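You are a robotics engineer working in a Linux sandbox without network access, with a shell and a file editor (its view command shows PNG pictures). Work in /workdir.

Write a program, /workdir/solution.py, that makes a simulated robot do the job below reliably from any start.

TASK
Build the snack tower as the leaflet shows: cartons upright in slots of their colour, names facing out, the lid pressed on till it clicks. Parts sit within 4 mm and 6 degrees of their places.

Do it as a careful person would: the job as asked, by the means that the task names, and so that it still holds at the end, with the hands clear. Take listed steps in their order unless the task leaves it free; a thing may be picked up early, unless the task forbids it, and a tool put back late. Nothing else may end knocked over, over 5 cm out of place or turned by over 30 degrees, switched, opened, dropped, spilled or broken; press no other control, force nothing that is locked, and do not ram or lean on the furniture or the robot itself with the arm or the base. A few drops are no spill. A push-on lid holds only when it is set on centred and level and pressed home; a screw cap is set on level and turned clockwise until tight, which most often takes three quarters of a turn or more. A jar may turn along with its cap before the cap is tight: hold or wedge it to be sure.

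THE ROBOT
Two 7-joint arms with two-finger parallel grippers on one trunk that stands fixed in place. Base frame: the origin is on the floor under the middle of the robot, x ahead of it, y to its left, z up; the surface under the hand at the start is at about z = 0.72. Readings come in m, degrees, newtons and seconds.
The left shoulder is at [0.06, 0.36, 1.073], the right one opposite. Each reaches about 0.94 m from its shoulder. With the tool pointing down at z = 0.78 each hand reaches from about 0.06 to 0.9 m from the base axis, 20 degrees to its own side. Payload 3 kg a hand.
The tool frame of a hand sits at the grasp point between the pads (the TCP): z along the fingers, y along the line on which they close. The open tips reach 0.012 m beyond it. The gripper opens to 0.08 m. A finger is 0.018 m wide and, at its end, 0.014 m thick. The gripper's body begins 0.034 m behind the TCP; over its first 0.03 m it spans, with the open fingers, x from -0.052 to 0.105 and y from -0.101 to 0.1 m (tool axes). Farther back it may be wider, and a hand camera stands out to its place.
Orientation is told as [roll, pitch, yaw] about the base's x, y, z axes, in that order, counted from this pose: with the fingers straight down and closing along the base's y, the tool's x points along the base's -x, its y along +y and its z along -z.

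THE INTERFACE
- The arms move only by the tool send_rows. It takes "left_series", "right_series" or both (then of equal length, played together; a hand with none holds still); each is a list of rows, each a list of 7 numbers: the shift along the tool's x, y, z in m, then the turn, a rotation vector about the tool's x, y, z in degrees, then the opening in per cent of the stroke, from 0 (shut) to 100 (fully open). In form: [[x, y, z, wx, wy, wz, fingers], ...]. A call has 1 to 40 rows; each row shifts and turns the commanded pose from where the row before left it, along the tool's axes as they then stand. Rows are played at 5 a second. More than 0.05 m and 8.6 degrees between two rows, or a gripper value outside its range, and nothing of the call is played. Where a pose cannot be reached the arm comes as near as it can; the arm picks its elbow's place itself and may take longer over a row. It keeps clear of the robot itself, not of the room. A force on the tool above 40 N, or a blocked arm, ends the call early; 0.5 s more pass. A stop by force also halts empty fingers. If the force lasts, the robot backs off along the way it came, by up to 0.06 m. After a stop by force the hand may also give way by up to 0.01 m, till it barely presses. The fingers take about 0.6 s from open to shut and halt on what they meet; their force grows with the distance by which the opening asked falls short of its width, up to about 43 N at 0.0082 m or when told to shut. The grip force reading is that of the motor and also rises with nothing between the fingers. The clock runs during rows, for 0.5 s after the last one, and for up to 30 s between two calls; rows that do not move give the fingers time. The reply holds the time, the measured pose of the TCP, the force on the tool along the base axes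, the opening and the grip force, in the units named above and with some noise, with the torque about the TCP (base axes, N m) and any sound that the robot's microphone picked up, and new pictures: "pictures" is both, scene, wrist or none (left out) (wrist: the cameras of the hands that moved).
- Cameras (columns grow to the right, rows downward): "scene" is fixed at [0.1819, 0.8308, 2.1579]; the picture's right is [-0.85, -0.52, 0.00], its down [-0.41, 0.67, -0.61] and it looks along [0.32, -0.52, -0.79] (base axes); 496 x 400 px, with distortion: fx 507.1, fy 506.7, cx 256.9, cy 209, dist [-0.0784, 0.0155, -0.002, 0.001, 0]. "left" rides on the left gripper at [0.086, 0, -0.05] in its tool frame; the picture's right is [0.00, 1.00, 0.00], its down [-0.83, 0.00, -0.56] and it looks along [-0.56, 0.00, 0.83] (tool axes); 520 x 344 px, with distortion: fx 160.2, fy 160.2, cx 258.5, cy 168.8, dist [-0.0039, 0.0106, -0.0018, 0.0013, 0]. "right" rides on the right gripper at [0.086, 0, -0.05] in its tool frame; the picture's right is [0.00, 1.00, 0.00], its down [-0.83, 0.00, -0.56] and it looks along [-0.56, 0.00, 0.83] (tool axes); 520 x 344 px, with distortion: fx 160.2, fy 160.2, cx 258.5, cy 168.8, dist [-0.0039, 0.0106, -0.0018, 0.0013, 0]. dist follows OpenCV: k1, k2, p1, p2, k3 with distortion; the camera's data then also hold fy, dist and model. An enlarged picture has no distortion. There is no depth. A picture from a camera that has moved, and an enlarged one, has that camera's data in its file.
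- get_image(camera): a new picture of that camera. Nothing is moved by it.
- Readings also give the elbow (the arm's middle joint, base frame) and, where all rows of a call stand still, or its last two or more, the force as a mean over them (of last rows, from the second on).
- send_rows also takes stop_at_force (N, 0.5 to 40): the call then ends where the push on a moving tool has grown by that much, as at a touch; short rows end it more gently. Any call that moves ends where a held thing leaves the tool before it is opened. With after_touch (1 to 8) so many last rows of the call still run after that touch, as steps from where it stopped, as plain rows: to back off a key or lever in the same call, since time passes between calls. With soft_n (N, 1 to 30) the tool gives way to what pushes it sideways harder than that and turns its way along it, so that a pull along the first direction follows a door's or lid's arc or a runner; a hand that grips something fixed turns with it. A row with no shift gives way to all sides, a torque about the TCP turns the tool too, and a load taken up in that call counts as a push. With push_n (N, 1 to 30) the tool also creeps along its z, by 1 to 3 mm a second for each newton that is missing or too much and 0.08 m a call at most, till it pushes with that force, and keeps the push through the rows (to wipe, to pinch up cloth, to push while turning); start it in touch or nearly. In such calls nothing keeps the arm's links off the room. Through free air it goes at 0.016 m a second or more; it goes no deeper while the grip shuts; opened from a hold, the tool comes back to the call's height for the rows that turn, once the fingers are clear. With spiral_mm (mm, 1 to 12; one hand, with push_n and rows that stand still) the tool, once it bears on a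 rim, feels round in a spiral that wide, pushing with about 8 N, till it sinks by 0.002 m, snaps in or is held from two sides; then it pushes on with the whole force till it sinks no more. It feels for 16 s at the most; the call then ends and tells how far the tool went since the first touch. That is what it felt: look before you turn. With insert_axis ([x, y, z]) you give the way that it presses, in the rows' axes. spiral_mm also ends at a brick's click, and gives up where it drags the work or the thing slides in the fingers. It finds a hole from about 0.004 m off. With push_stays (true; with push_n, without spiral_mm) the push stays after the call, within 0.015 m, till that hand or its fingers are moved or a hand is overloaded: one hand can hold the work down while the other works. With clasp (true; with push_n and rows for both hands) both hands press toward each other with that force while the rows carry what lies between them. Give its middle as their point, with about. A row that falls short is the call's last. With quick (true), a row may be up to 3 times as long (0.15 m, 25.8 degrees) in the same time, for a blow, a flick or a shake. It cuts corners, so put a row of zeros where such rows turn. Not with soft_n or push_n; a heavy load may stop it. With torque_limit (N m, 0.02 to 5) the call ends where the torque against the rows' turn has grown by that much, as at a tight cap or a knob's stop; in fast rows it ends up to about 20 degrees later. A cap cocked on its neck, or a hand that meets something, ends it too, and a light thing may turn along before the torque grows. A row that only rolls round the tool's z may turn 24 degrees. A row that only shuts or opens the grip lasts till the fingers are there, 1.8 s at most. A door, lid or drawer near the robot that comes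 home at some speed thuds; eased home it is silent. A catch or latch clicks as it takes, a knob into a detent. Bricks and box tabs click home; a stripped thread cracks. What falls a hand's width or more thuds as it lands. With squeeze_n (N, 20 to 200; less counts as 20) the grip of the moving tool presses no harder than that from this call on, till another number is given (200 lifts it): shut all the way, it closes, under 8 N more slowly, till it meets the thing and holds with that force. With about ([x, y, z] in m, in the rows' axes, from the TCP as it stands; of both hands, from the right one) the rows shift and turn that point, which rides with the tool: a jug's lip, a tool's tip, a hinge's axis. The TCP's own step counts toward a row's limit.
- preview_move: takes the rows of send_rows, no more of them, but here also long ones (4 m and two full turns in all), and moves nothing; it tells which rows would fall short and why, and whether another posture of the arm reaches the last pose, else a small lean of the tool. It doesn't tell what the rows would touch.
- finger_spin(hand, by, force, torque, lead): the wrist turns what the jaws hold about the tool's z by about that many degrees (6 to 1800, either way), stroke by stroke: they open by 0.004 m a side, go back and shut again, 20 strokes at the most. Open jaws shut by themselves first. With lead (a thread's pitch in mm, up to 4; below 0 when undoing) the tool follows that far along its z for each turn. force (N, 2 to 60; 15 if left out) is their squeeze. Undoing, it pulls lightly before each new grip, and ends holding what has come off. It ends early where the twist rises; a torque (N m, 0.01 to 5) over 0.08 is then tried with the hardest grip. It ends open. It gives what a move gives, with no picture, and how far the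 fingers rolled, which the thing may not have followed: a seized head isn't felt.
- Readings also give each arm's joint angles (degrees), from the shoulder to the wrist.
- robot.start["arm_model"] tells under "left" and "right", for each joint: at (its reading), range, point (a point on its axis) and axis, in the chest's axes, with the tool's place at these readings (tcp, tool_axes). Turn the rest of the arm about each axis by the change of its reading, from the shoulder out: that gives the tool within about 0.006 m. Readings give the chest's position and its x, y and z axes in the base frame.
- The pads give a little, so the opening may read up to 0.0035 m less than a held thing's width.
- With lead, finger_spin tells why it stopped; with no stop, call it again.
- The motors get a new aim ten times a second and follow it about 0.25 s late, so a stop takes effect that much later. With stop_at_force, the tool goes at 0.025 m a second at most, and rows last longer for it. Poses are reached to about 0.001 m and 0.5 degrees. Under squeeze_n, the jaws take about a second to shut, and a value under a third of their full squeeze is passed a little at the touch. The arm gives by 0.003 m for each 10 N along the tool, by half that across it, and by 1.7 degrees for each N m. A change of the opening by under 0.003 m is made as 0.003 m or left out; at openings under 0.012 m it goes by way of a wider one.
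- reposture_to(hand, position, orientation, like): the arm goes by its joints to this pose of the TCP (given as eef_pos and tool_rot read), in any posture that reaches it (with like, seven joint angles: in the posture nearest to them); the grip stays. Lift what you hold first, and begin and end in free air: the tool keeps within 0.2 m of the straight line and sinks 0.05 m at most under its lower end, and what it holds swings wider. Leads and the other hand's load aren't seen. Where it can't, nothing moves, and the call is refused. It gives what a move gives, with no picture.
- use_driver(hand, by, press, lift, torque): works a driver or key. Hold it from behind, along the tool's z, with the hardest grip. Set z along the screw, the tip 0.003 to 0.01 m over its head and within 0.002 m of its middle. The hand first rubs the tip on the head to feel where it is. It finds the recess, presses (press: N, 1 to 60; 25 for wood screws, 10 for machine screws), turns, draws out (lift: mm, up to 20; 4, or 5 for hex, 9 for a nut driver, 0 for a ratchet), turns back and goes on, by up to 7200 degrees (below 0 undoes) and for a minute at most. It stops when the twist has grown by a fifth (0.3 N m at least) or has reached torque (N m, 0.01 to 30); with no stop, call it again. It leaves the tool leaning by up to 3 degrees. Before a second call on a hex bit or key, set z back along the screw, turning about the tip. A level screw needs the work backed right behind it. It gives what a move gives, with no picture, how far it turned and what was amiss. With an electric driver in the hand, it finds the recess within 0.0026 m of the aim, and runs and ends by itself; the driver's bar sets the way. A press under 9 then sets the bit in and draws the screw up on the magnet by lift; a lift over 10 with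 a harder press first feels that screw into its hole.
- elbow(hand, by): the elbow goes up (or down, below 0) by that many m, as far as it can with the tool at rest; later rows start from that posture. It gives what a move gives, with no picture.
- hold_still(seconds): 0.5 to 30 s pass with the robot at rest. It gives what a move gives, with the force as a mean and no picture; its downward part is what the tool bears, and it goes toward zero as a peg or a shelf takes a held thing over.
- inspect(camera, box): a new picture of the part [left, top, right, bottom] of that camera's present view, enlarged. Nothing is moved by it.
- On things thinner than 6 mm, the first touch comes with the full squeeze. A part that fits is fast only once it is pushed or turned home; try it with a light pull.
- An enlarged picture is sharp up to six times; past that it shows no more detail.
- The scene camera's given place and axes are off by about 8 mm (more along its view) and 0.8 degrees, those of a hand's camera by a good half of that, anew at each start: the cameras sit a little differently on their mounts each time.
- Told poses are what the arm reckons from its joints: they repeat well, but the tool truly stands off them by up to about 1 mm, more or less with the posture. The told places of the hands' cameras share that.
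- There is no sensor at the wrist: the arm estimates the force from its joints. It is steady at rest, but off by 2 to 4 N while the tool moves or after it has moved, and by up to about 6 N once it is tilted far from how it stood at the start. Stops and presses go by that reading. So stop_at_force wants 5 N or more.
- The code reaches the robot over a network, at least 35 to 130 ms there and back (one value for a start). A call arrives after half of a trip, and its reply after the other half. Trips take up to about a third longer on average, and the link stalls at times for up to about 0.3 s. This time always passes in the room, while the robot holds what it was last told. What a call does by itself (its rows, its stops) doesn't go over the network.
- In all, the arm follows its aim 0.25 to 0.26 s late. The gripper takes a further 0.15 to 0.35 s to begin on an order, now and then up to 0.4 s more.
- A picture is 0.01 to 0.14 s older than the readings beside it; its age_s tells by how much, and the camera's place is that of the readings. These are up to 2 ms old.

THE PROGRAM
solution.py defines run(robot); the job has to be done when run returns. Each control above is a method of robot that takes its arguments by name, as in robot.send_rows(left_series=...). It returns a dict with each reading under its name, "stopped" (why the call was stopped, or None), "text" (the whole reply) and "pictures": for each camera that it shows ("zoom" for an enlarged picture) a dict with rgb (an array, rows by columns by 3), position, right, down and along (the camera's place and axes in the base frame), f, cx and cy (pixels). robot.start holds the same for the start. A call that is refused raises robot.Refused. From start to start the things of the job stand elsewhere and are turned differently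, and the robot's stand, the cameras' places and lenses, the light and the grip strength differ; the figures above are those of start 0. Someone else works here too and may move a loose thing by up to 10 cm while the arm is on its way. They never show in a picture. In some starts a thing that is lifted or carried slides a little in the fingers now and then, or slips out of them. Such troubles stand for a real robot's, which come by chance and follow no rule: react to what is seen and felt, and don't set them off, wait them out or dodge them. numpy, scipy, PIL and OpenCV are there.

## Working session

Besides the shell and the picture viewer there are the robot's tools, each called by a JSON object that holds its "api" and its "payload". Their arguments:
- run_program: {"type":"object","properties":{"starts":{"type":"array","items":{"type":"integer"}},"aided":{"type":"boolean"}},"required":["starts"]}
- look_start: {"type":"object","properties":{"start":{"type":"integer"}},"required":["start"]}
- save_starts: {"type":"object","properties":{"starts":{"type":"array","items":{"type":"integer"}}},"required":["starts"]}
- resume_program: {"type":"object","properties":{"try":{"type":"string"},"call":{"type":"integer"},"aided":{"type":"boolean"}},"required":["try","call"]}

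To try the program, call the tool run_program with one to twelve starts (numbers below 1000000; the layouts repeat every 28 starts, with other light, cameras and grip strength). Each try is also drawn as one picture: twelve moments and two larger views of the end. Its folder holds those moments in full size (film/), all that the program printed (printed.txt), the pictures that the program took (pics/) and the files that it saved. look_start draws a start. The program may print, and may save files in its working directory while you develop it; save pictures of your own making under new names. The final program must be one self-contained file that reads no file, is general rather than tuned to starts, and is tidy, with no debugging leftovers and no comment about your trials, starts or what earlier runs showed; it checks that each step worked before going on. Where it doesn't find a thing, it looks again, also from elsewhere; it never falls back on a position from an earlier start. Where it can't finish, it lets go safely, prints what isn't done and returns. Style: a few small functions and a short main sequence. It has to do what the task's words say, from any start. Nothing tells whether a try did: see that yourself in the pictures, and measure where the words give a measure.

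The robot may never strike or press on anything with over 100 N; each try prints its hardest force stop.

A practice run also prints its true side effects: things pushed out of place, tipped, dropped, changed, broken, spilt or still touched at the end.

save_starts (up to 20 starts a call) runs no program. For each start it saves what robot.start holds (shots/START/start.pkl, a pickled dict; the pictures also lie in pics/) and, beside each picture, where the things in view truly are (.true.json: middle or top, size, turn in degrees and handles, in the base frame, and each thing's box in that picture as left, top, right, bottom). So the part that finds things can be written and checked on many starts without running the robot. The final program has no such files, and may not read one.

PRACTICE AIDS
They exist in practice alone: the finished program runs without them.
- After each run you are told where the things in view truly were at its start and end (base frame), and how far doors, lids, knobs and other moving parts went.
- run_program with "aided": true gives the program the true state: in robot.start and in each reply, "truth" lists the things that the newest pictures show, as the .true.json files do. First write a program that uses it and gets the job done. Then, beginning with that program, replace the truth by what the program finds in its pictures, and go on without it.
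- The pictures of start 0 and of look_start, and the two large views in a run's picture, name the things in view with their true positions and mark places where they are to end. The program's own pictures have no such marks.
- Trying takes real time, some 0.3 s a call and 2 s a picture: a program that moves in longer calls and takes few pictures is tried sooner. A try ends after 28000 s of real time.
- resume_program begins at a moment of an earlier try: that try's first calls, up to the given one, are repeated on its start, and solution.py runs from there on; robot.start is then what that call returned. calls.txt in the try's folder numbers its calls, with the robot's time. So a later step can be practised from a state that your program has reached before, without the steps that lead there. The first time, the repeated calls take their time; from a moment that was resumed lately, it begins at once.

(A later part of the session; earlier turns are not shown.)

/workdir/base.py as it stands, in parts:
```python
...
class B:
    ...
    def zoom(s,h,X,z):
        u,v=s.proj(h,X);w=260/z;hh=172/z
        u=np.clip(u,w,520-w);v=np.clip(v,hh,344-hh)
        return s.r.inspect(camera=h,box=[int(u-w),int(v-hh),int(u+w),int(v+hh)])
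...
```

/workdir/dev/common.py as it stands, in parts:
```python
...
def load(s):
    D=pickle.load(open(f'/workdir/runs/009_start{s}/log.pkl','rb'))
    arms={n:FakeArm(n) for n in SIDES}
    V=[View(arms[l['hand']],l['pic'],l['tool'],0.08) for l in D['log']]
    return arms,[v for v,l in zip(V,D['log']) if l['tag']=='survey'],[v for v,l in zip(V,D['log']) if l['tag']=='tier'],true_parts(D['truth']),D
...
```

{"api": "run_program", "payload": {"starts": [193,287,288,289,290,291,292,293,294,295,296,297]}}

```text
start 193: the program ran to its end; ended at 1894 s after 631 calls; force stops 0; side effects: none; picture: runs/062_start193/film.png
truly, at the start (base frame, m): large round tier middle [0.675, 0.038, 0.731], turned -86.0 degrees; yellow wafer carton middle [0.725, 0.273, 0.764], turned -12.0 degrees; green cracker carton middle [0.511, 0.193, 0.764], turned 73.0 degrees; yellow wafer carton middle [0.676, 0.19, 0.764], turned -31.0 degrees; green cracker carton middle [0.51, 0.273, 0.764], turned -167.0 degrees; yellow wafer carton middle [0.429, 0.256, 0.764], turned -80.0 degrees; green cracker carton middle [0.596, 0.204, 0.764], turned 115.0 degrees; gold square column middle [0.477, 0.0, 0.771], turned 20.0 degrees; small round tier middle [0.664, -0.286, 0.762], turned -4.0 degrees; purple sweet carton middle [0.522, 0.12, 0.755], turned -26.0 degrees; purple sweet carton middle [0.497, 0.064, 0.755], turned -73.0 degrees; purple sweet carton middle [0.549, -0.319, 0.755], turned -34.0 degrees; purple sweet carton middle [0.466, -0.275, 0.755], turned -152.0 degrees; pink thank-you topper middle [0.576, -0.245, 0.78], turned -90.0 degrees; round lid with gold knob middle [0.524, -0.135, 0.738], turned -84.0 degrees; banknote on a skewer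 middle [0.552, -0.4, 0.849], turned -90.0 degrees
truly, at the end (base frame, m): large round tier middle [0.675, 0.038, 0.731], turned -86.0 degrees; yellow wafer carton middle [0.754, 0.208, 0.729], turned 79.0 degrees; green cracker carton middle [0.613, -0.104, 0.764], turned 0.0 degrees; yellow wafer carton middle [0.635, 0.157, 0.741], turned -38.0 degrees; green cracker carton middle [0.51, 0.273, 0.764], turned -167.0 degrees; yellow wafer carton middle [0.429, 0.256, 0.764], turned -80.0 degrees; green cracker carton middle [0.546, -0.031, 0.764], turned 180.0 degrees; gold square column middle [0.477, 0.0, 0.771], turned 20.0 degrees; small round tier middle [0.664, -0.286, 0.762], turned -4.0 degrees; purple sweet carton middle [0.522, 0.12, 0.755], turned -26.0 degrees; purple sweet carton middle [0.497, 0.064, 0.755], turned -73.0 degrees; purple sweet carton middle [0.549, -0.319, 0.755], turned -34.0 degrees; purple sweet carton middle [0.466, -0.275, 0.755], turned -152.0 degrees; pink thank-you topper middle [0.576, -0.245, 0.78], turned -90.0 degrees; round lid with gold knob middle [0.524, -0.135, 0.738], turned -84.0 degrees; banknote on a skewer middle [0.492, -0.445, 0.849], turned -90.0 degrees
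Looking again: stopped in row 5 (left hand): the held thing left the tool; the commanded pose is now the measured one
Looking again: stopped in row 22 (left hand): the held thing left the tool; the commanded pose is now the measured one
Looking again: the hand met something on its way to the yellow
Looking again: the hand met something on its way to the yellow
Looking again: the hand met something on its way to the yellow
Looking again: the hand met something on its way to the yellow
Looking again: the hand met something on its way to the yellow
Looking again: the hand met something on its way to the yellow
Looking again: the green is not where it was
Looking again: the green is not where it was
Looking again: the purple is not where it was
Looking again: the purple is not where it was
Looking again: the hand met something on its way to the yellow
Looking again: the yellow did not follow
Looking again: the hand met something on its way to the yellow
Stopped: too much went wrong
Not in place: yellow, green, column, small tier, purple, lid, topper

start 287: the program ran to its end; ended at 573 s after 305 calls; force stops 0; side effects: none; picture: runs/062_start287/film.png
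truly, at the start (base frame, m): large round tier middle [0.696, -0.07, 0.731], turned -90.0 degrees; yellow wafer carton middle [0.654, 0.176, 0.764], turned 108.0 degrees; green cracker carton middle [0.606, 0.17, 0.764], turned -89.0 degrees; yellow wafer carton middle [0.517, 0.083, 0.764], turned -135.0 degrees; green cracker carton middle [0.605, 0.061, 0.764], turned 164.0 degrees; yellow wafer carton middle [0.759, 0.167, 0.764], turned -33.0 degrees; green cracker carton middle [0.743, 0.067, 0.764], turned 30.0 degrees; gold square column middle [0.514, -0.001, 0.771], turned -21.0 degrees; small round tier middle [0.76, -0.4, 0.762], turned 95.0 degrees; purple sweet carton middle [0.466, -0.104, 0.755], turned -10.0 degrees; purple sweet carton middle [0.549, -0.095, 0.755], turned -7.0 degrees; purple sweet carton middle [0.475, -0.162, 0.755], turned 105.0 degrees; purple sweet carton middle [0.479, -0.359, 0.755], turned -90.0 degrees; pink thank-you topper middle [0.576, -0.345, 0.78], turned -90.0 degrees; round lid with gold knob middle [0.574, -0.226, 0.738], turned -91.0 degrees; banknote on a skewer middle [0.552, -0.5, 0.849], turned -90.0 degrees
truly, at the end (base frame, m): large round tier middle [0.697, -0.07, 0.731], turned -90.0 degrees; yellow wafer carton middle [0.739, -0.014, 0.77], turned 150.0 degrees; green cracker carton middle [0.674, -0.125, 0.77], turned -30.0 degrees; yellow wafer carton middle [0.737, -0.126, 0.77], turned 29.0 degrees; green cracker carton middle [0.771, -0.07, 0.77], turned 91.0 degrees; yellow wafer carton middle [0.64, -0.07, 0.77], turned -91.0 degrees; green cracker carton middle [0.672, -0.013, 0.77], turned -150.0 degrees; gold square column middle [0.705, -0.069, 0.777], turned -90.0 degrees; small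 round tier middle [0.705, -0.07, 0.858], turned 0.0 degrees; purple sweet carton middle [0.705, -0.108, 0.857], turned 0.0 degrees; purple sweet carton middle [0.666, -0.069, 0.857], turned -90.0 degrees; purple sweet carton middle [0.705, -0.03, 0.857], turned 180.0 degrees; pink thank-you topper middle [0.705, -0.071, 0.96], turned -93.0 degrees; round lid with gold knob middle [0.705, -0.07, 0.912], turned -143.0 degrees; banknote on a skewer middle [0.492, -0.545, 0.849], turned -90.0 degrees; banknote on a skewer middle [0.552, -0.5, 0.849], turned -90.0 degrees
The tower is built.

start 288: the program ran to its end; ended at 682 s after 352 calls; force stops 0; side effects: none; picture: runs/062_start288/film.png
truly, at the start (base frame, m): large round tier middle [0.798, -0.103, 0.731], turned -92.0 degrees; yellow wafer carton middle [0.568, -0.305, 0.764], turned 129.0 degrees; green cracker carton middle [0.589, -0.115, 0.764], turned -40.0 degrees; yellow wafer carton middle [0.578, 0.049, 0.764], turned 115.0 degrees; green cracker carton middle [0.66, 0.049, 0.764], turned -32.0 degrees; yellow wafer carton middle [0.718, 0.168, 0.764], turned -51.0 degrees; green cracker carton middle [0.853, 0.119, 0.764], turned 106.0 degrees; gold square column middle [0.768, 0.042, 0.771], turned -136.0 degrees; small round tier middle [0.826, -0.373, 0.762], turned -90.0 degrees; purple sweet carton middle [0.578, 0.117, 0.755], turned -101.0 degrees; purple sweet carton middle [0.584, -0.38, 0.755], turned 116.0 degrees; purple sweet carton middle [0.695, -0.505, 0.755], turned -18.0 degrees; purple sweet carton middle [0.721, -0.392, 0.755], turned -161.0 degrees; pink thank-you topper middle [0.676, -0.396, 0.78], turned -90.0 degrees; round lid with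 gold knob middle [0.686, -0.287, 0.738], turned -99.0 degrees; banknote on a skewer middle [0.652, -0.55, 0.849], turned -90.0 degrees
truly, at the end (base frame, m): large round tier middle [0.753, -0.122, 0.731], turned -93.0 degrees; yellow wafer carton middle [0.792, -0.18, 0.77], turned 27.0 degrees; green cracker carton middle [0.726, -0.178, 0.77], turned -33.0 degrees; yellow wafer carton middle [0.797, -0.068, 0.77], turned 148.0 degrees; green cracker carton middle [0.827, -0.126, 0.77], turned 87.0 degrees; yellow wafer carton middle [0.697, -0.119, 0.77], turned -93.0 degrees; green cracker carton middle [0.732, -0.066, 0.77], turned -152.0 degrees; gold square column middle [0.761, -0.123, 0.777], turned -3.0 degrees; small round tier middle [0.761, -0.123, 0.858], turned 176.0 degrees; purple sweet carton middle [0.722, -0.12, 0.857], turned -94.0 degrees; purple sweet carton middle [0.8, -0.125, 0.857], turned 86.0 degrees; purple sweet carton middle [0.759, -0.162, 0.857], turned -5.0 degrees; pink thank-you topper middle [0.761, -0.121, 0.96], turned -95.0 degrees; round lid with gold knob middle [0.761, -0.123, 0.912], turned 164.0 degrees; banknote on a skewer middle [0.592, -0.595, 0.849], turned -90.0 degrees; banknote on a skewer middle [0.652, -0.55, 0.849], turned -90.0 degrees
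Looking again: the green is not where it was
The tower is built.

start 289: the program ran to its end; ended at 839 s after 394 calls; force stops 0; side effects: none; picture: runs/062_start289/film.png
truly, at the start (base frame, m): large round tier middle [0.796, 0.03, 0.731], turned -90.0 degrees; yellow wafer carton middle [0.529, 0.1, 0.764], turned 72.0 degrees; green cracker carton middle [0.597, 0.172, 0.764], turned 112.0 degrees; yellow wafer carton middle [0.613, -0.036, 0.764], turned 168.0 degrees; green cracker carton middle [0.716, 0.242, 0.764], turned 154.0 degrees; yellow wafer carton middle [0.854, 0.182, 0.764], turned 132.0 degrees; green cracker carton middle [0.78, 0.307, 0.764], turned -165.0 degrees; gold square column middle [0.658, 0.037, 0.771], turned 4.0 degrees; small round tier middle [0.823, -0.242, 0.762], turned -8.0 degrees; purple sweet carton middle [0.585, 0.069, 0.755], turned 69.0 degrees; purple sweet carton middle [0.585, -0.234, 0.755], turned -30.0 degrees; purple sweet carton middle [0.546, -0.074, 0.755], turned 94.0 degrees; purple sweet carton middle [0.634, -0.319, 0.755], turned 118.0 degrees; pink thank-you topper middle [0.676, -0.246, 0.78], turned -90.0 degrees; round lid with gold knob middle [0.661, -0.13, 0.738], turned -83.0 degrees; banknote on a skewer middle [0.652, -0.4, 0.849], turned -90.0 degrees
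truly, at the end (base frame, m): large round tier middle [0.724, 0.03, 0.731], turned -90.0 degrees; yellow wafer carton middle [0.765, -0.026, 0.77], turned 31.0 degrees; green cracker carton middle [0.7, -0.026, 0.77], turned -30.0 degrees; yellow wafer carton middle [0.668, 0.031, 0.77], turned -90.0 degrees; green cracker carton middle [0.701, 0.086, 0.77], turned -150.0 degrees; yellow wafer carton middle [0.766, 0.087, 0.77], turned 151.0 degrees; green cracker carton middle [0.798, 0.031, 0.77], turned 90.0 degrees; gold square column middle [0.733, 0.03, 0.777], turned -90.0 degrees; small round tier middle [0.734, 0.03, 0.858], turned 180.0 degrees; purple sweet carton middle [0.695, 0.03, 0.857], turned -90.0 degrees; purple sweet carton middle [0.733, -0.009, 0.857], turned 0.0 degrees; purple sweet carton middle [0.772, 0.029, 0.857], turned 90.0 degrees; purple sweet carton middle [0.733, 0.069, 0.857], turned 180.0 degrees; pink thank-you topper middle [0.733, 0.031, 0.96], turned -90.0 degrees; round lid with gold knob middle [0.734, 0.03, 0.912], turned -174.0 degrees; banknote on a skewer middle [0.592, -0.445, 0.849], turned -90.0 degrees
Looking again: stopped in row 12 (left hand): the held thing left the tool; the commanded pose is now the measured one
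The tower is built.

start 290: the program ran to its end; ended at 690 s after 370 calls; force stops 0; side effects: none; picture: runs/062_start290/film.png
truly, at the start (base frame, m): large round tier middle [0.752, -0.079, 0.731], turned -9.0 degrees; yellow wafer carton middle [0.587, 0.007, 0.764], turned 144.0 degrees; green cracker carton middle [0.722, 0.179, 0.764], turned -90.0 degrees; yellow wafer carton middle [0.791, 0.112, 0.764], turned -163.0 degrees; green cracker carton middle [0.516, -0.212, 0.764], turned -112.0 degrees; yellow wafer carton middle [0.58, 0.139, 0.764], turned -52.0 degrees; green cracker carton middle [0.529, -0.124, 0.764], turned 140.0 degrees; gold square column middle [0.52, -0.018, 0.771], turned 146.0 degrees; small round tier middle [0.773, -0.368, 0.762], turned -16.0 degrees; purple sweet carton middle [0.603, -0.145, 0.755], turned -1.0 degrees; purple sweet carton middle [0.598, -0.087, 0.755], turned 157.0 degrees; purple sweet carton middle [0.507, -0.292, 0.755], turned -131.0 degrees; purple sweet carton middle [0.533, -0.395, 0.755], turned -10.0 degrees; pink thank-you topper middle [0.626, -0.395, 0.78], turned -90.0 degrees; round lid with gold knob middle [0.622, -0.263, 0.738], turned -89.0 degrees; banknote on a skewer middle [0.602, -0.55, 0.849], turned -90.0 degrees
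truly, at the end (base frame, m): large round tier middle [0.752, -0.079, 0.731], turned -9.0 degrees; yellow wafer carton middle [0.744, -0.135, 0.77], turned -8.0 degrees; green cracker carton middle [0.764, -0.006, 0.77], turned 171.0 degrees; yellow wafer carton middle [0.703, -0.029, 0.77], turned -130.0 degrees; green cracker carton middle [0.693, -0.093, 0.77], turned -69.0 degrees; yellow wafer carton middle [0.814, -0.047, 0.77], turned 111.0 degrees; green cracker carton middle [0.805, -0.111, 0.77], turned 51.0 degrees; gold square column middle [0.754, -0.07, 0.777], turned 171.0 degrees; small round tier middle [0.754, -0.071, 0.858], turned -100.0 degrees; purple sweet carton middle [0.716, -0.064, 0.857], turned -99.0 degrees; purple sweet carton middle [0.793, -0.077, 0.857], turned 80.0 degrees; purple sweet carton middle [0.748, -0.11, 0.857], turned -10.0 degrees; pink thank-you topper middle [0.753, -0.07, 0.96], turned -12.0 degrees; round lid with gold knob middle [0.754, -0.071, 0.912], turned -13.0 degrees; banknote on a skewer middle [0.542, -0.595, 0.849], turned -90.0 degrees; banknote on a skewer middle [0.602, -0.55, 0.849], turned -90.0 degrees
Looking again: stopped in row 4 (left hand): the held thing left the tool; the commanded pose is now the measured one
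Looking again: stopped in row 4 (right hand): the held thing left the tool; the commanded pose is now the measured one
The tower is built.

start 291: the program ran to its end; ended at 642 s after 322 calls; force stops 0; side effects: none; picture: runs/062_start291/film.png
truly, at the start (base frame, m): large round tier middle [0.746, 0.03, 0.731], turned -90.0 degrees; yellow wafer carton middle [0.753, -0.155, 0.764], turned 77.0 degrees; green cracker carton middle [0.586, 0.187, 0.764], turned 48.0 degrees; yellow wafer carton middle [0.533, -0.036, 0.764], turned 156.0 degrees; green cracker carton middle [0.787, 0.171, 0.764], turned 100.0 degrees; yellow wafer carton middle [0.702, 0.172, 0.764], turned 123.0 degrees; green cracker carton middle [0.659, 0.273, 0.764], turned -109.0 degrees; gold square column middle [0.8, 0.281, 0.771], turned -95.0 degrees; small round tier middle [0.736, -0.265, 0.762], turned -176.0 degrees; purple sweet carton middle [0.568, -0.277, 0.755], turned -53.0 degrees; purple sweet carton middle [0.547, 0.025, 0.755], turned 126.0 degrees; purple sweet carton middle [0.604, -0.038, 0.755], turned 81.0 degrees; purple sweet carton middle [0.577, 0.083, 0.755], turned 168.0 degrees; pink thank-you topper middle [0.626, -0.245, 0.78], turned -90.0 degrees; round lid with gold knob middle [0.649, -0.128, 0.738], turned -89.0 degrees; banknote on a skewer middle [0.602, -0.4, 0.849], turned -90.0 degrees
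truly, at the end (base frame, m): large round tier middle [0.717, 0.03, 0.731], turned -90.0 degrees; yellow wafer carton middle [0.66, 0.031, 0.77], turned -90.0 degrees; green cracker carton middle [0.791, 0.031, 0.77], turned 89.0 degrees; yellow wafer carton middle [0.758, -0.027, 0.77], turned 31.0 degrees; green cracker carton middle [0.692, 0.087, 0.77], turned -150.0 degrees; yellow wafer carton middle [0.759, 0.087, 0.77], turned 150.0 degrees; green cracker carton middle [0.693, -0.027, 0.77], turned -29.0 degrees; gold square column middle [0.726, 0.03, 0.777], turned 90.0 degrees; small round tier middle [0.726, 0.03, 0.858], turned 89.0 degrees; purple sweet carton middle [0.686, 0.03, 0.857], turned -91.0 degrees; purple sweet carton middle [0.725, -0.009, 0.857], turned -1.0 degrees; purple sweet carton middle [0.764, 0.029, 0.857], turned 89.0 degrees; purple sweet carton middle [0.726, 0.069, 0.857], turned 180.0 degrees; pink thank-you topper middle [0.726, 0.031, 0.96], turned -90.0 degrees; round lid with gold knob middle [0.726, 0.03, 0.912], turned 44.0 degrees; banknote on a skewer middle [0.542, -0.445, 0.849], turned -90.0 degrees
The tower is built.

start 292: the program ran to its end; ended at 569 s after 302 calls; force stops 0; side effects: none; picture: runs/062_start292/film.png
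truly, at the start (base frame, m): large round tier middle [0.732, 0.009, 0.731], turned -84.0 degrees; yellow wafer carton middle [0.514, 0.012, 0.764], turned 71.0 degrees; green cracker carton middle [0.56, 0.01, 0.764], turned 91.0 degrees; yellow wafer carton middle [0.494, -0.166, 0.764], turned 175.0 degrees; green cracker carton middle [0.78, 0.216, 0.764], turned 78.0 degrees; yellow wafer carton middle [0.549, 0.121, 0.764], turned 159.0 degrees; green cracker carton middle [0.663, 0.181, 0.764], turned 172.0 degrees; gold square column middle [0.763, 0.15, 0.771], turned -9.0 degrees; small round tier middle [0.782, -0.328, 0.762], turned 102.0 degrees; purple sweet carton middle [0.524, -0.079, 0.755], turned 52.0 degrees; purple sweet carton middle [0.584, 0.213, 0.755], turned -81.0 degrees; purple sweet carton middle [0.785, -0.212, 0.755], turned 39.0 degrees; purple sweet carton middle [0.522, -0.234, 0.755], turned -160.0 degrees; pink thank-you topper middle [0.626, -0.295, 0.78], turned -90.0 degrees; round lid with gold knob middle [0.62, -0.168, 0.738], turned -83.0 degrees; banknote on a skewer middle [0.602, -0.45, 0.849], turned -90.0 degrees
truly, at the end (base frame, m): large round tier middle [0.731, 0.009, 0.731], turned -84.0 degrees; yellow wafer carton middle [0.766, 0.069, 0.77], turned 155.0 degrees; green cracker carton middle [0.713, -0.05, 0.77], turned -23.0 degrees; yellow wafer carton middle [0.675, 0.003, 0.77], turned -85.0 degrees; green cracker carton middle [0.804, 0.017, 0.77], turned 95.0 degrees; yellow wafer carton middle [0.777, -0.043, 0.77], turned 36.0 degrees; green cracker carton middle [0.702, 0.063, 0.77], turned -145.0 degrees; gold square column middle [0.74, 0.01, 0.777], turned -174.0 degrees; small round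 tier middle [0.74, 0.01, 0.858], turned -176.0 degrees; purple sweet carton middle [0.702, 0.007, 0.857], turned -86.0 degrees; purple sweet carton middle [0.779, 0.013, 0.857], turned 94.0 degrees; purple sweet carton middle [0.743, -0.029, 0.857], turned 4.0 degrees; purple sweet carton middle [0.737, 0.05, 0.857], turned -176.0 degrees; pink thank-you topper middle [0.74, 0.009, 0.96], turned -86.0 degrees; round lid with gold knob middle [0.74, 0.01, 0.912], turned 10.0 degrees; banknote on a skewer middle [0.542, -0.495, 0.849], turned -90.0 degrees
The tower is built.

start 293: the program ran to its end; ended at 630 s after 313 calls; force stops 0; side effects: none; picture: runs/062_start293/film.png
truly, at the start (base frame, m): large round tier middle [0.737, -0.011, 0.731], turned -89.0 degrees; yellow wafer carton middle [0.728, 0.243, 0.764], turned -16.0 degrees; green cracker carton middle [0.514, -0.036, 0.764], turned 140.0 degrees; yellow wafer carton middle [0.513, 0.167, 0.764], turned -37.0 degrees; green cracker carton middle [0.856, 0.143, 0.764], turned -13.0 degrees; yellow wafer carton middle [0.679, 0.113, 0.764], turned -178.0 degrees; green cracker carton middle [0.587, 0.176, 0.764], turned 105.0 degrees; gold square column middle [0.734, 0.177, 0.771], turned 158.0 degrees; small round tier middle [0.804, -0.326, 0.762], turned -89.0 degrees; purple sweet carton middle [0.652, -0.176, 0.755], turned 172.0 degrees; purple sweet carton middle [0.588, 0.018, 0.755], turned 174.0 degrees; purple sweet carton middle [0.658, -0.253, 0.755], turned 89.0 degrees; purple sweet carton middle [0.712, -0.244, 0.755], turned 100.0 degrees; pink thank-you topper middle [0.626, -0.295, 0.78], turned -90.0 degrees; round lid with gold knob middle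 [0.556, -0.141, 0.738], turned -93.0 degrees; banknote on a skewer middle [0.602, -0.45, 0.849], turned -90.0 degrees
truly, at the end (base frame, m): large round tier middle [0.722, -0.029, 0.731], turned -90.0 degrees; yellow wafer carton middle [0.666, -0.029, 0.77], turned -90.0 degrees; green cracker carton middle [0.797, -0.028, 0.77], turned 90.0 degrees; yellow wafer carton middle [0.764, -0.085, 0.77], turned 30.0 degrees; green cracker carton middle [0.698, 0.028, 0.77], turned -150.0 degrees; yellow wafer carton middle [0.763, 0.028, 0.77], turned 150.0 degrees; green cracker carton middle [0.698, -0.085, 0.77], turned -30.0 degrees; gold square column middle [0.731, -0.029, 0.777], turned 0.0 degrees; small round tier middle [0.731, -0.029, 0.858], turned -180.0 degrees; purple sweet carton middle [0.693, -0.029, 0.857], turned -90.0 degrees; purple sweet carton middle [0.732, -0.068, 0.857], turned 0.0 degrees; purple sweet carton middle [0.731, 0.01, 0.857], turned -180.0 degrees; purple sweet carton middle [0.771, -0.029, 0.857], turned 90.0 degrees; pink thank-you topper middle [0.731, -0.03, 0.96], turned -90.0 degrees; round lid with gold knob middle [0.731, -0.029, 0.912], turned 176.0 degrees; banknote on a skewer middle [0.542, -0.495, 0.849], turned -90.0 degrees
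The tower is built.

start 294: the program ran to its end; ended at 639 s after 332 calls; force stops 0; side effects: none; picture: runs/062_start294/film.png
truly, at the start (base frame, m): large round tier middle [0.754, -0.105, 0.731], turned -91.0 degrees; yellow wafer carton middle [0.605, -0.158, 0.764], turned -82.0 degrees; green cracker carton middle [0.567, 0.109, 0.764], turned -106.0 degrees; yellow wafer carton middle [0.574, -0.019, 0.764], turned 42.0 degrees; green cracker carton middle [0.545, -0.111, 0.764], turned 78.0 degrees; yellow wafer carton middle [0.884, 0.071, 0.764], turned 32.0 degrees; green cracker carton middle [0.615, 0.165, 0.764], turned -6.0 degrees; gold square column middle [0.786, 0.088, 0.771], turned 121.0 degrees; small round tier middle [0.793, -0.385, 0.762], turned 105.0 degrees; purple sweet carton middle [0.522, -0.251, 0.755], turned -22.0 degrees; purple sweet carton middle [0.674, -0.386, 0.755], turned 93.0 degrees; purple sweet carton middle [0.545, -0.182, 0.755], turned 176.0 degrees; purple sweet carton middle [0.575, -0.439, 0.755], turned 54.0 degrees; pink thank-you topper middle [0.626, -0.395, 0.78], turned -90.0 degrees; round lid with gold knob middle [0.625, -0.27, 0.738], turned -90.0 degrees; banknote on a skewer middle [0.602, -0.55, 0.849], turned -90.0 degrees
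truly, at the end (base frame, m): large round tier middle [0.754, -0.105, 0.731], turned -91.0 degrees; yellow wafer carton middle [0.698, -0.104, 0.77], turned -91.0 degrees; green cracker carton middle [0.73, -0.162, 0.77], turned -31.0 degrees; yellow wafer carton middle [0.797, -0.05, 0.77], turned 149.0 degrees; green cracker carton middle [0.732, -0.05, 0.77], turned -151.0 degrees; yellow wafer carton middle [0.795, -0.162, 0.77], turned 29.0 degrees; green cracker carton middle [0.829, -0.107, 0.77], turned 89.0 degrees; gold square column middle [0.763, -0.105, 0.777], turned 89.0 degrees; small round tier middle [0.763, -0.105, 0.858], turned -2.0 degrees; purple sweet carton middle [0.762, -0.145, 0.857], turned -2.0 degrees; purple sweet carton middle [0.764, -0.067, 0.857], turned 178.0 degrees; purple sweet carton middle [0.724, -0.104, 0.857], turned -92.0 degrees; purple sweet carton middle [0.803, -0.107, 0.857], turned 88.0 degrees; pink thank-you topper middle [0.763, -0.105, 0.96], turned -92.0 degrees; round lid with gold knob middle [0.763, -0.105, 0.912], turned -139.0 degrees; banknote on a skewer middle [0.542, -0.595, 0.849], turned -90.0 degrees
The tower is built.

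start 295: the program ran to its end; ended at 556 s after 303 calls; force stops 0; side effects: none; picture: runs/062_start295/film.png
truly, at the start (base frame, m): large round tier middle [0.796, -0.07, 0.731], turned -90.0 degrees; yellow wafer carton middle [0.541, -0.209, 0.764], turned -162.0 degrees; green cracker carton middle [0.65, -0.046, 0.764], turned -142.0 degrees; yellow wafer carton middle [0.775, 0.111, 0.764], turned -94.0 degrees; green cracker carton middle [0.613, 0.055, 0.764], turned 105.0 degrees; yellow wafer carton middle [0.679, 0.063, 0.764], turned -100.0 degrees; green cracker carton middle [0.599, 0.137, 0.764], turned 97.0 degrees; gold square column middle [0.568, -0.095, 0.771], turned -158.0 degrees; small round tier middle [0.834, -0.32, 0.762], turned 6.0 degrees; purple sweet carton middle [0.606, -0.393, 0.755], turned 133.0 degrees; purple sweet carton middle [0.766, -0.214, 0.755], turned -151.0 degrees; purple sweet carton middle [0.568, -0.016, 0.755], turned -105.0 degrees; purple sweet carton middle [0.727, -0.391, 0.755], turned -141.0 degrees; pink thank-you topper middle [0.676, -0.345, 0.78], turned -90.0 degrees; round lid with gold knob middle [0.642, -0.226, 0.738], turned -86.0 degrees; banknote on a skewer middle [0.652, -0.5, 0.849], turned -90.0 degrees
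truly, at the end (base frame, m): large round tier middle [0.755, -0.097, 0.731], turned -36.0 degrees; yellow wafer carton middle [0.722, -0.143, 0.77], turned -35.0 degrees; green cracker carton middle [0.695, -0.084, 0.77], turned -96.0 degrees; yellow wafer carton middle [0.733, -0.031, 0.77], turned -156.0 degrees; green cracker carton middle [0.798, -0.038, 0.77], turned 144.0 degrees; yellow wafer carton middle [0.824, -0.097, 0.77], turned 84.0 degrees; green cracker carton middle [0.786, -0.15, 0.77], turned 24.0 degrees; gold square column middle [0.759, -0.091, 0.777], turned -126.0 degrees; small round tier middle [0.759, -0.091, 0.858], turned -35.0 degrees; purple sweet carton middle [0.728, -0.068, 0.857], turned -125.0 degrees; purple sweet carton middle [0.791, -0.113, 0.857], turned 55.0 degrees; purple sweet carton middle [0.782, -0.059, 0.857], turned 145.0 degrees; purple sweet carton middle [0.736, -0.123, 0.857], turned -35.0 degrees; pink thank-you topper middle [0.76, -0.09, 0.96], turned -37.0 degrees; round lid with gold knob middle [0.759, -0.091, 0.912], turned -33.0 degrees; banknote on a skewer middle [0.592, -0.545, 0.849], turned -90.0 degrees
The tower is built.

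start 296: the program ran to its end; ended at 868 s after 397 calls; force stops 0; side effects: none; picture: runs/062_start296/film.png
truly, at the start (base frame, m): large round tier middle [0.696, 0.03, 0.731], turned -90.0 degrees; yellow wafer carton middle [0.546, 0.006, 0.764], turned 138.0 degrees; green cracker carton middle [0.761, 0.229, 0.764], turned -161.0 degrees; yellow wafer carton middle [0.546, 0.104, 0.764], turned -113.0 degrees; green cracker carton middle [0.511, 0.255, 0.764], turned -91.0 degrees; yellow wafer carton middle [0.678, 0.298, 0.764], turned 40.0 degrees; green cracker carton middle [0.47, 0.173, 0.764], turned 123.0 degrees; gold square column middle [0.564, 0.182, 0.771], turned 173.0 degrees; small round tier middle [0.734, -0.257, 0.762], turned 89.0 degrees; purple sweet carton middle [0.532, -0.225, 0.755], turned -148.0 degrees; purple sweet carton middle [0.693, 0.199, 0.755], turned 10.0 degrees; purple sweet carton middle [0.537, -0.304, 0.755], turned 64.0 degrees; purple sweet carton middle [0.47, -0.016, 0.755], turned 35.0 degrees; pink thank-you topper middle [0.576, -0.245, 0.78], turned -90.0 degrees; round lid with gold knob middle [0.584, -0.122, 0.738], turned -91.0 degrees; banknote on a skewer middle [0.552, -0.4, 0.849], turned -90.0 degrees
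truly, at the end (base frame, m): large round tier middle [0.696, 0.03, 0.731], turned -90.0 degrees; yellow wafer carton middle [0.737, -0.026, 0.77], turned 30.0 degrees; green cracker carton middle [0.77, 0.031, 0.77], turned 89.0 degrees; yellow wafer carton middle [0.639, 0.03, 0.77], turned -89.0 degrees; green cracker carton middle [0.673, 0.086, 0.77], turned -148.0 degrees; yellow wafer carton middle [0.737, 0.086, 0.77], turned 150.0 degrees; green cracker carton middle [0.672, -0.026, 0.77], turned -29.0 degrees; gold square column middle [0.705, 0.031, 0.777], turned 180.0 degrees; small round tier middle [0.705, 0.031, 0.858], turned -1.0 degrees; purple sweet carton middle [0.706, 0.07, 0.857], turned 180.0 degrees; purple sweet carton middle [0.744, 0.03, 0.857], turned 89.0 degrees; purple sweet carton middle [0.666, 0.031, 0.857], turned -91.0 degrees; purple sweet carton middle [0.705, -0.009, 0.857], turned -1.0 degrees; pink thank-you topper middle [0.705, 0.03, 0.96], turned -92.0 degrees; round lid with gold knob middle [0.705, 0.031, 0.912], turned 177.0 degrees; banknote on a skewer middle [0.492, -0.445, 0.849], turned -90.0 degrees
Looking again: stopped in row 4 (right hand): the held thing left the tool; the commanded pose is now the measured one
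The tower is built.

start 297: the program ran to its end; ended at 559 s after 290 calls; force stops 0; side effects: none; picture: runs/062_start297/film.png
truly, at the start (base frame, m): large round tier middle [0.73, -0.118, 0.731], turned -91.0 degrees; yellow wafer carton middle [0.545, -0.159, 0.764], turned -11.0 degrees; green cracker carton middle [0.506, 0.149, 0.764], turned -103.0 degrees; yellow wafer carton middle [0.858, 0.08, 0.764], turned 64.0 degrees; green cracker carton middle [0.55, 0.051, 0.764], turned -147.0 degrees; yellow wafer carton middle [0.757, 0.056, 0.764], turned 161.0 degrees; green cracker carton middle [0.637, 0.159, 0.764], turned -34.0 degrees; gold square column middle [0.618, 0.068, 0.771], turned -23.0 degrees; small round tier middle [0.782, -0.393, 0.762], turned -179.0 degrees; purple sweet carton middle [0.632, 0.001, 0.755], turned 168.0 degrees; purple sweet carton middle [0.518, -0.083, 0.755], turned -22.0 degrees; purple sweet carton middle [0.8, -0.286, 0.755], turned -107.0 degrees; purple sweet carton middle [0.581, -0.451, 0.755], turned 159.0 degrees; pink thank-you topper middle [0.626, -0.395, 0.78], turned -90.0 degrees; round lid with gold knob middle [0.644, -0.282, 0.738], turned -97.0 degrees; banknote on a skewer middle [0.602, -0.55, 0.849], turned -90.0 degrees
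truly, at the end (base frame, m): large round tier middle [0.73, -0.118, 0.731], turned -91.0 degrees; yellow wafer carton middle [0.769, -0.174, 0.77], turned 29.0 degrees; green cracker carton middle [0.707, -0.061, 0.77], turned -152.0 degrees; yellow wafer carton middle [0.771, -0.062, 0.77], turned 149.0 degrees; green cracker carton middle [0.803, -0.119, 0.77], turned 89.0 degrees; yellow wafer carton middle [0.674, -0.117, 0.77], turned -90.0 degrees; green cracker carton middle [0.705, -0.174, 0.77], turned -32.0 degrees; gold square column middle [0.738, -0.117, 0.777], turned 179.0 degrees; small round tier middle [0.738, -0.117, 0.858], turned 90.0 degrees; purple sweet carton middle [0.738, -0.156, 0.857], turned 0.0 degrees; purple sweet carton middle [0.699, -0.117, 0.857], turned -90.0 degrees; purple sweet carton middle [0.777, -0.118, 0.857], turned 90.0 degrees; pink thank-you topper middle [0.739, -0.118, 0.96], turned -90.0 degrees; round lid with gold knob middle [0.738, -0.117, 0.912], turned -143.0 degrees; banknote on a skewer middle [0.542, -0.595, 0.849], turned -90.0 degrees; banknote on a skewer middle [0.602, -0.55, 0.849], turned -90.0 degrees
The tower is built.
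```

```bash
cd /workdir && python3 - <<'E'
import glob,json,cv2,numpy as np
run='062_start193'
calls=[l.split() for l in open(f'runs/{run}/calls.txt')]
ins=[c[0] for c in calls if c[-1]=='inspect']
fs=sorted(glob.glob(f'runs/{run}/pics/*zoom.png'))
low=[]
for i,(c,f) in enumerate(zip(ins,fs)):
    j=json.load(open(f[:-3]+'json'))
    if abs(j['position'][2]-1.09)>.005 and i>13: low.append(i)
print(len(fs),[(i,int(ins[i])) for i in low])
ims=[]
for i in low[:20]:
    im=cv2.resize(cv2.imread(fs[i]),(400,266),interpolation=cv2.INTER_AREA);cv2.putText(im,'%d call %s'%(i,ins[i]),(3,14),0,.5,(0,255,255),1);ims.append(im)
cv2.imwrite('o.png',np.vstack([np.hstack(ims[i:i+4]) for i in range(0,20,4)]))
E
```

```text
199 [(14, 42), (15, 46), (24, 72), (25, 74), (26, 81), (27, 86), (28, 88), (29, 90), (46, 142), (47, 144), (48, 146), (49, 148), (66, 199), (67, 203), (68, 205), (77, 233), (86, 261), (95, 289), (104, 317), (113, 345), (122, 372), (123, 377), (124, 382), (133, 409), (134, 411), (135, 418), (136, 423), (137, 428), (138, 430), (139, 432), (140, 434), (141, 436), (142, 442), (143, 445), (144, 450), (153, 473), (154, 476), (155, 479), (156, 481), (157, 483), (158, 491), (159, 494), (160, 499), (169, 522), (170, 527), (171, 534), (172, 539), (173, 543), (174, 548), (175, 553), (176, 558), (177, 563), (178, 568), (179, 571), (188, 595), (189, 602), (198, 624)]
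```

View /workdir/o.png

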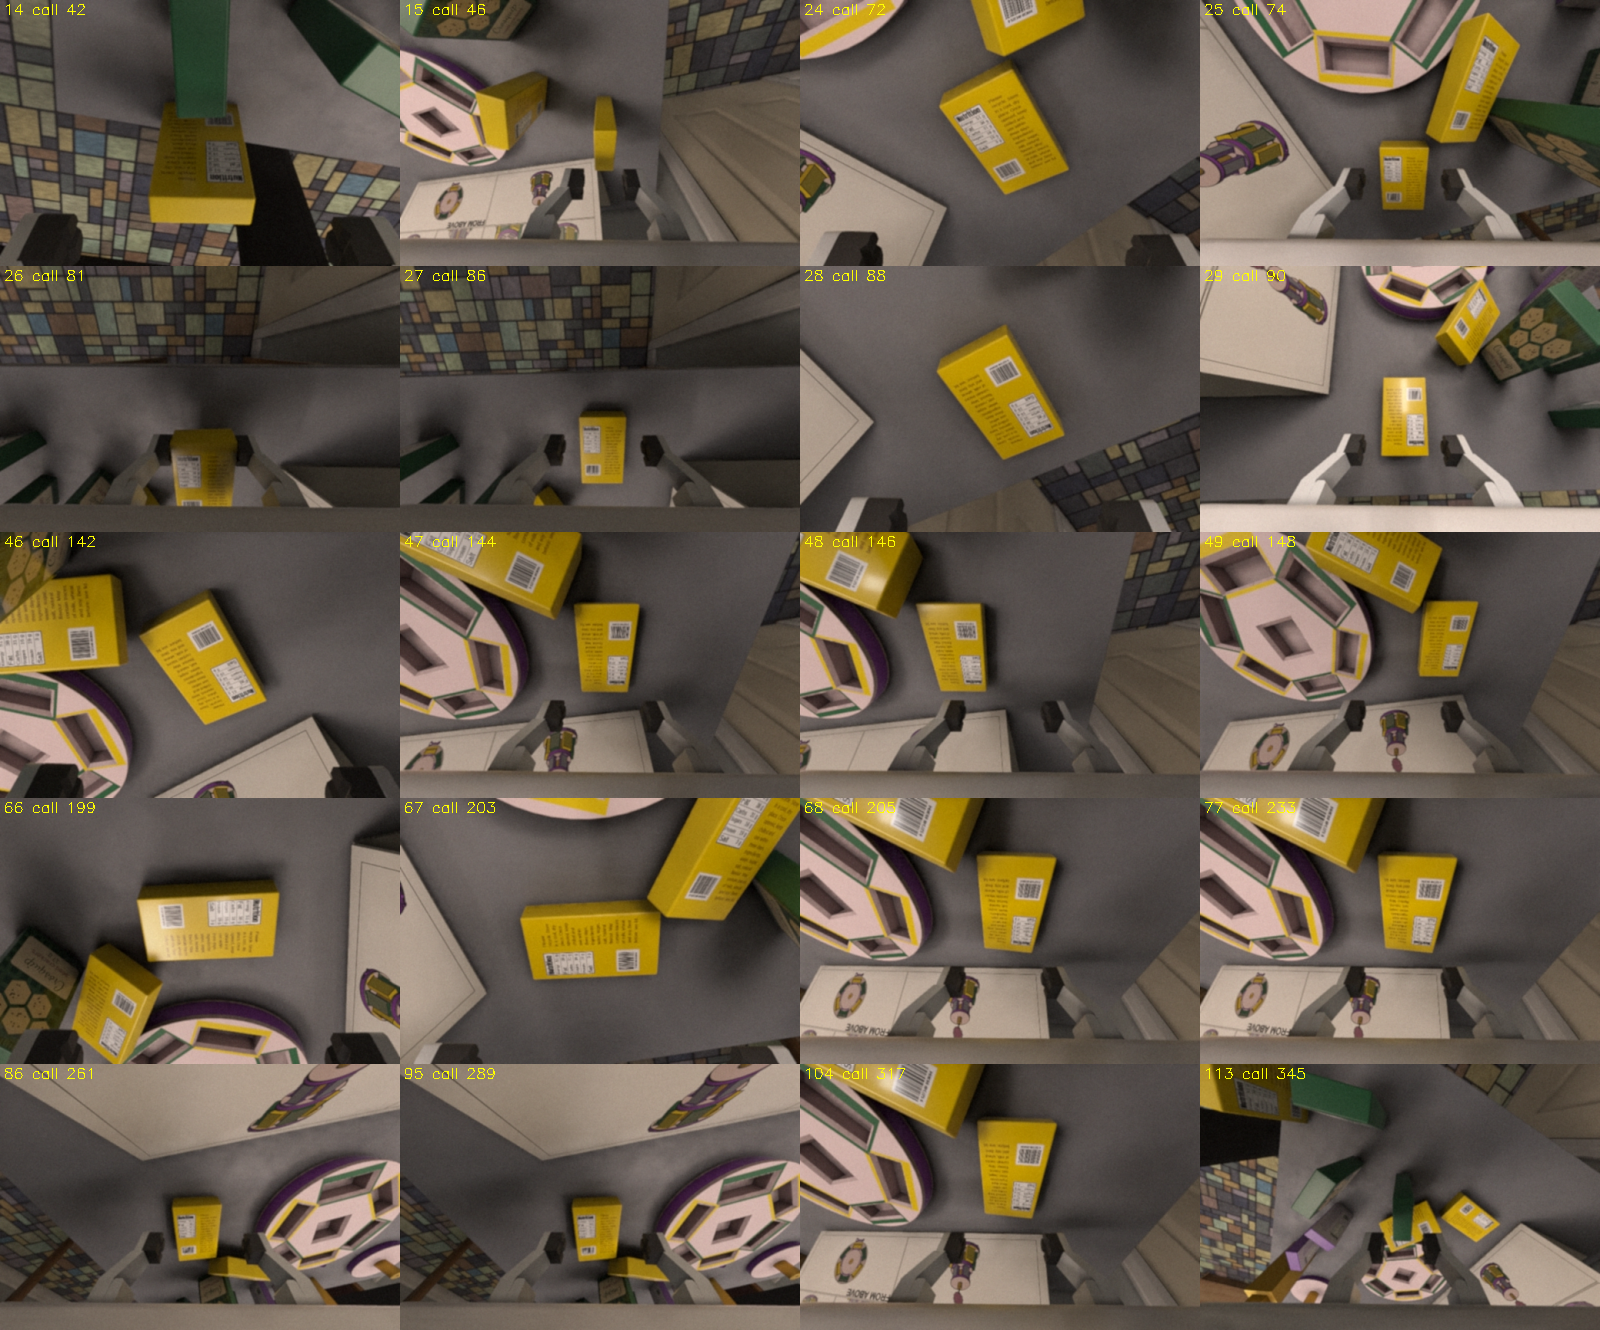

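```bash
cd /workdir && cat dev/common.py; echo ------; cat dev/a172.py; echo ------; cat dev/b172.py; echo -----; cat dev/t_fallen4.py; echo ----; cat dev/fallen_data.py; echo ----; cat dev/mktopple.py; ls runs/*/log.pkl 2>/dev/null | wc -l
```

```text
import pickle,glob,sys,time
for f in sorted(glob.glob('/workdir/src/[1-5]*.py')): exec(compile(open(f).read(),f,'exec'))
KIND={'large':'large tier','yellow':'yellow','green':'green','gold':'column','small':'small tier','purple':'purple','round':'lid','pink':'topper'}
STARTS=[1,2,3,5,6,7,8,9,10,11,12,13]
class FakeArm:
    def __init__(s,n): s.name=n;s.mount=np.eye(4);s.side=SIDES[n];s.grey=np.ones(3)
def true_parts(T):
    P=[]
    for t in T:
        k=KIND.get(t['name'].split()[0])
        if not k: continue
        p=frame(*t['centre'][:2],t['centre'][2]-t['size'][2]/2 if t['centre'][2]>0.775 else TABLE,t['yaw'])
        if k=='large tier': p=p@frame(y=0.009)
        P.append(Part(k,p))
    return P
def load(s):
    D=pickle.load(open(f'/workdir/runs/009_start{s}/log.pkl','rb'))
    arms={n:FakeArm(n) for n in SIDES}
    V=[View(arms[l['hand']],l['pic'],l['tool'],0.08) for l in D['log']]
    return arms,[v for v,l in zip(V,D['log']) if l['tag']=='survey'],[v for v,l in zip(V,D['log']) if l['tag']=='tier'],true_parts(D['truth']),D
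def overlay(view,parts,scale=2,others=None):
    im=cv2.resize(view.rgb[...,::-1].astype(np.uint8),None,fx=scale,fy=scale,interpolation=cv2.INTER_CUBIC)
    for p in parts:
        if p.kind=='leaflet': continue
        S=apply(p.pose,outline(p,(inv(p.pose)@view.camera())[:3,3])[0][:,0])
        S=S[view.shows(S,solids_of(parts) if others is None else others+p.solids())]
        for u in view.project(S): cv2.circle(im,tuple(np.round((u+.5)*scale-.5).astype(int)),1,(0,0,255),-1)
    return im
COL={'yellow':(0,200,255),'green':(0,140,0),'purple':(200,60,160),'column':(0,120,180),'topper':(150,100,255),'rack':(0,0,255)}
def draw(parts,scale=620,label=''):
    im=np.full((int(.62*scale),int(.92*scale),3),255,np.uint8)
    for p in parts:
        for pose,(w,d,b,t) in p.solids():
            X=np.array([(i*w/2,j*d/2,z) for i in(1,-1) for j in(1,-1) for z in(b,t)]) if d else ring(w/2,t)[:,0]
            X=apply(pose,X);U=cv2.convexHull(np.int32(np.c_[(.37-X[:,1])*scale,(1.05-X[:,0])*scale]))
            cv2.polylines(im,[U],True,COL.get(p.kind,(90,90,90)),2 if p.seat is None else 1)
    cv2.putText(im,label,(5,20),0,.6,(0,0,0),1);cv2.rectangle(im,(0,0),im.shape[1::-1],(0,0,0),2)
    return im
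------
from t_stress import *
from pv import pictured
exec(open('/workdir/src/60_job.py').read())
hands=list('rrrrlllllllrrr')+['l']*177
for a,s in ((72,'llllrrrr'),(83,'llllrrrr')): hands[a:a+8]=s
arms,V=pictured('052_start172',hands);arms['r'].grey=table_grey(V[:4]);arms['l'].grey=table_grey(V[4:8]);A=list(arms.values())
for tier,_ in candidates(V[:8],'large tier',5,[],*MARKS['large tier'][1:]):
    fit(V[:8],tier,[],scope=.012,arms=A);f=fit(V[:8],tier,[],scope=.008,arms=A)
    if f>.5: break
    for a in A: a.mount=np.eye(4)
parts=[tier];print(complete(V[:8],parts,.68) and complete(V[:8],parts));print(fit(V[:14],tier,solids_of(parts,tier),arms=A));face_bow(V[:14],tier,solids_of(parts,tier))
sc=Scene(parts);parts.append(Part("stand", raised(sc.one("topper").pose, -0.006)))
Y=[p for p in parts if p.kind=='yellow']
for p,xy in zip(Y,[(.751,.019),(.749,-.093)]):
    p.seat=int(np.argmin([np.linalg.norm((tier.pose@s)[:2,3]-xy) for s in STEPS['yellow'][1]]));p.pose=tier.pose@STEPS['yellow'][1][p.seat]
job=Job.__new__(Job);job.scene=sc
print(job.update(V[72:80]))
for p in parts: print(p.kind,p.seat,p.pose[:3,3].round(4),round(yaw_of(p.pose)),round(np.degrees(np.arccos(min(1,p.pose[2,2])))))
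g=sc.fallen()[0]
for i in (69,70,71,80): print(i,job.likeness([V[i]],g)[0],fit([V[i]],copy(g),solids_of(parts,g)))
pickle.dump(([(p.kind,p.pose,p.seat) for p in sc.parts],sc.ground),open('fails/172.pkl','wb'))
cv2.imwrite('/workdir/o.png',np.hstack([overlay(V[80],parts,1.5),overlay(V[82],parts,1.5)]))
for flip in (0,1):
    g.read=True
    m=sc.stand_up(g);print(say(m),m.part.kind,m.grip.width,(g.pose@m.grip.hold)[:3,3],m.end[:3,3])
    for n in ('aside','turn_round','unblock','drag'):
        m=getattr(sc,n)(g);print('  ',n,say(m) if m.part else m.cost)
    g.pose=g.pose@frame(z=.088,pitch=180)
------
exec(open('a172.py').read().split("for p in parts: print(p.kind,p.seat")[0])
g=sc.fallen()[0];P=g.pose
for name,views,least in (('survey',V[72:80],.68),('close',[V[80]],.5),('three',V[80:83],.5)):
    print(name);t=time.time()
    for dy in (-20,-10,0,10,20):
        row=[]
        for dx in (-17,-9,0,9,17):
            g.pose=frame(dx/1000,dy/1000)@P;s=job.confirm(views,g,least);row.append('%d(%3.0f %3.0f)'%(s,*(1000*(g.pose-P)[:2,3])))
        print('  ',*row)
    print((time.time()-t)/25)
g.pose=P;g.read=True
for i in range(6):
    m=sc.stand_up(g);print(say(m),m.end[:3,3]);m.part.tried.append(m.grip)
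g.pose=frame(.010,.009)@P
pickle.dump(([(p.kind,p.pose,p.seat) for p in sc.parts],sc.ground,{a.name:(a.mount,a.grey) for a in A}),open('fails/172a.pkl','wb'))
-----
from fallen_data import *
from t_art import face
import common
_m=common.match;LAST=[];_c=common.coloured;CL=[]
def c(*a):
    r=_c(*a);CL.append(r);return r
common.coloured=c
def m(*a,**k):
    r=_m(*a,**k);LAST.append((r,CL[-1] if CL else 0));return r
common.match=m
for run,V,W,T in cases():
    parts=list(W[-1].parts)
    if run.startswith('022'): parts=[p for p in parts if p.kind!='stand' or 1]
    for t in sorted(T,key=lambda t:-t['size'][1]):
        k=KIND[t['name'].split()[0]];t0=time.time();LAST.clear();F=find_fallen(W,k,solids_of(parts));parts+=F
        s='%s %s %.0fs best %.2f'%(run,k,time.time()-t0,0)+str(np.round(max(LAST,default=0),2))
        for p in F:
            c=apply(p.pose,np.array([[0,0,SHAPES[k][-1][3]/2 if k!='topper' else .0545]]))[0]
            e=min([c-t['centre'] for t in T if KIND[t['name'].split()[0]]==k],key=np.linalg.norm)
            s+=' tilt %.0f err %s'%(np.degrees(np.arccos(p.pose[2,2])),(e*1000).round())
            if k in CARTONS:
                s+=' top:'+' '.join('%d:%.2f'%(i,x) for i,x in [(i,contrasts([V[i]],p,solids_of(parts),*TOP_END[k]).sum()) for i in range(29,len(V))] if abs(x)>.01)[:110] if run.startswith('022') else ''
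        print(s)
----
from lv import *
def cases():
    for run,idx in(('022_start0',range(21,29)),('022_start3',range(21,29)),('022_start12',range(21,29)),('022_start10',range(21,29)),('025_start32',None),('021_start29',None)):
        V=logged(run)
        if idx is None: idx=range(len(V)-24,len(V)-16)
        W=[V[i] for i in idx]
        T={}
        for v in W:
            for t in v.truth:
                if t['name'].split()[0] in KIND and (t.get('tilt') or 0)>5: T[t['name'],tuple(t['centre'])]=t
        yield run,V,W,list(T.values())
if __name__=='__main__':
    ims=[]
    for run,V,W,T in cases():
        print(run,len(V),[(v.arm.name[0],round(v.tool[2,3],2)) for v in W],[(t['name'].split()[0],t['centre'],t['tilt']) for t in T])
        for v in W:
            b=cv2.cvtColor(cv2.GaussianBlur(v.rgb/np.float32(v.arm.grey),(0,0),.6),cv2.COLOR_RGB2HSV)
            v.masks['any']=np.float32((b[...,1]>.15)|(b[...,2]>1.35))
        m=votes(W,'any',.015,solids_of(W[-1].parts))
        im=cv2.cvtColor(np.uint8(m*255),cv2.COLOR_GRAY2BGR)
        for t in T: cv2.circle(im,(int((t['centre'][1]+.72)/CELL),int((t['centre'][0]-.3)/CELL)),2,(0,0,255),-1)
        ims.append(im[30:240,60:400])
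    cv2.imwrite('/workdir/o.png',np.vstack([np.hstack(ims[:3]),np.hstack(ims[3:])]))
----
# scenes in which the box about to be taken has toppled beside its place
from t_stress import *
def topple(sc,p,rng):
    for _ in range(40):
        turn,_,top=rests(p.kind)[int(rng.random()<.3)];h=SHAPES[p.kind][0][3]
        way=p.pose@frame(*rng.normal(0,.008,2),0,turn+180*rng.integers(2)+rng.normal(0,20))
        place=upright(way@frame(y=-rng.uniform(.4,.85)*h),TABLE)@frame(yaw=180*(rng.random()<.1))
        q=laid(p.kind,place,turn+180*rng.integers(2),top)
        if distance(apply(q,outline(Part(p.kind,q))[0][:,0]),solids_of(sc.parts,p)).min()>.001: return q
out=[]
for seed in eval(sys.argv[1]):
    rng=np.random.default_rng(seed);parts=[Part(k,p) for k,p in W[seed%28]]
    for p in parts: p.read=True
    sc=Scene(parts);tier=sc.one('large tier');m,hit=sc.tier_move()
    if m.part:
        for p in hit: p.pose=sc.aside(p,None,m.end,tier.solids()).end
        tier.pose=m.end
    for k in list(STEPS)[:5]:
        while sc.open_seats(k):
            m=sc.rescue(k) or sc.next_move(k)
            if m.part.kind in BOXES:
                for i in range(2):
                    q=topple(sc,m.part,rng)
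                    if q is not None: out.append((seed,[(p.kind,q if p is m.part else p.pose,p.seat) for p in sc.parts],sc.ground))
            m.part.pose,m.part.seat=m.end if m.seat is None else sc.open_seats(k)[m.seat],m.seat
pickle.dump(out,open(sys.argv[2],'wb'));print(len(out))
97
```

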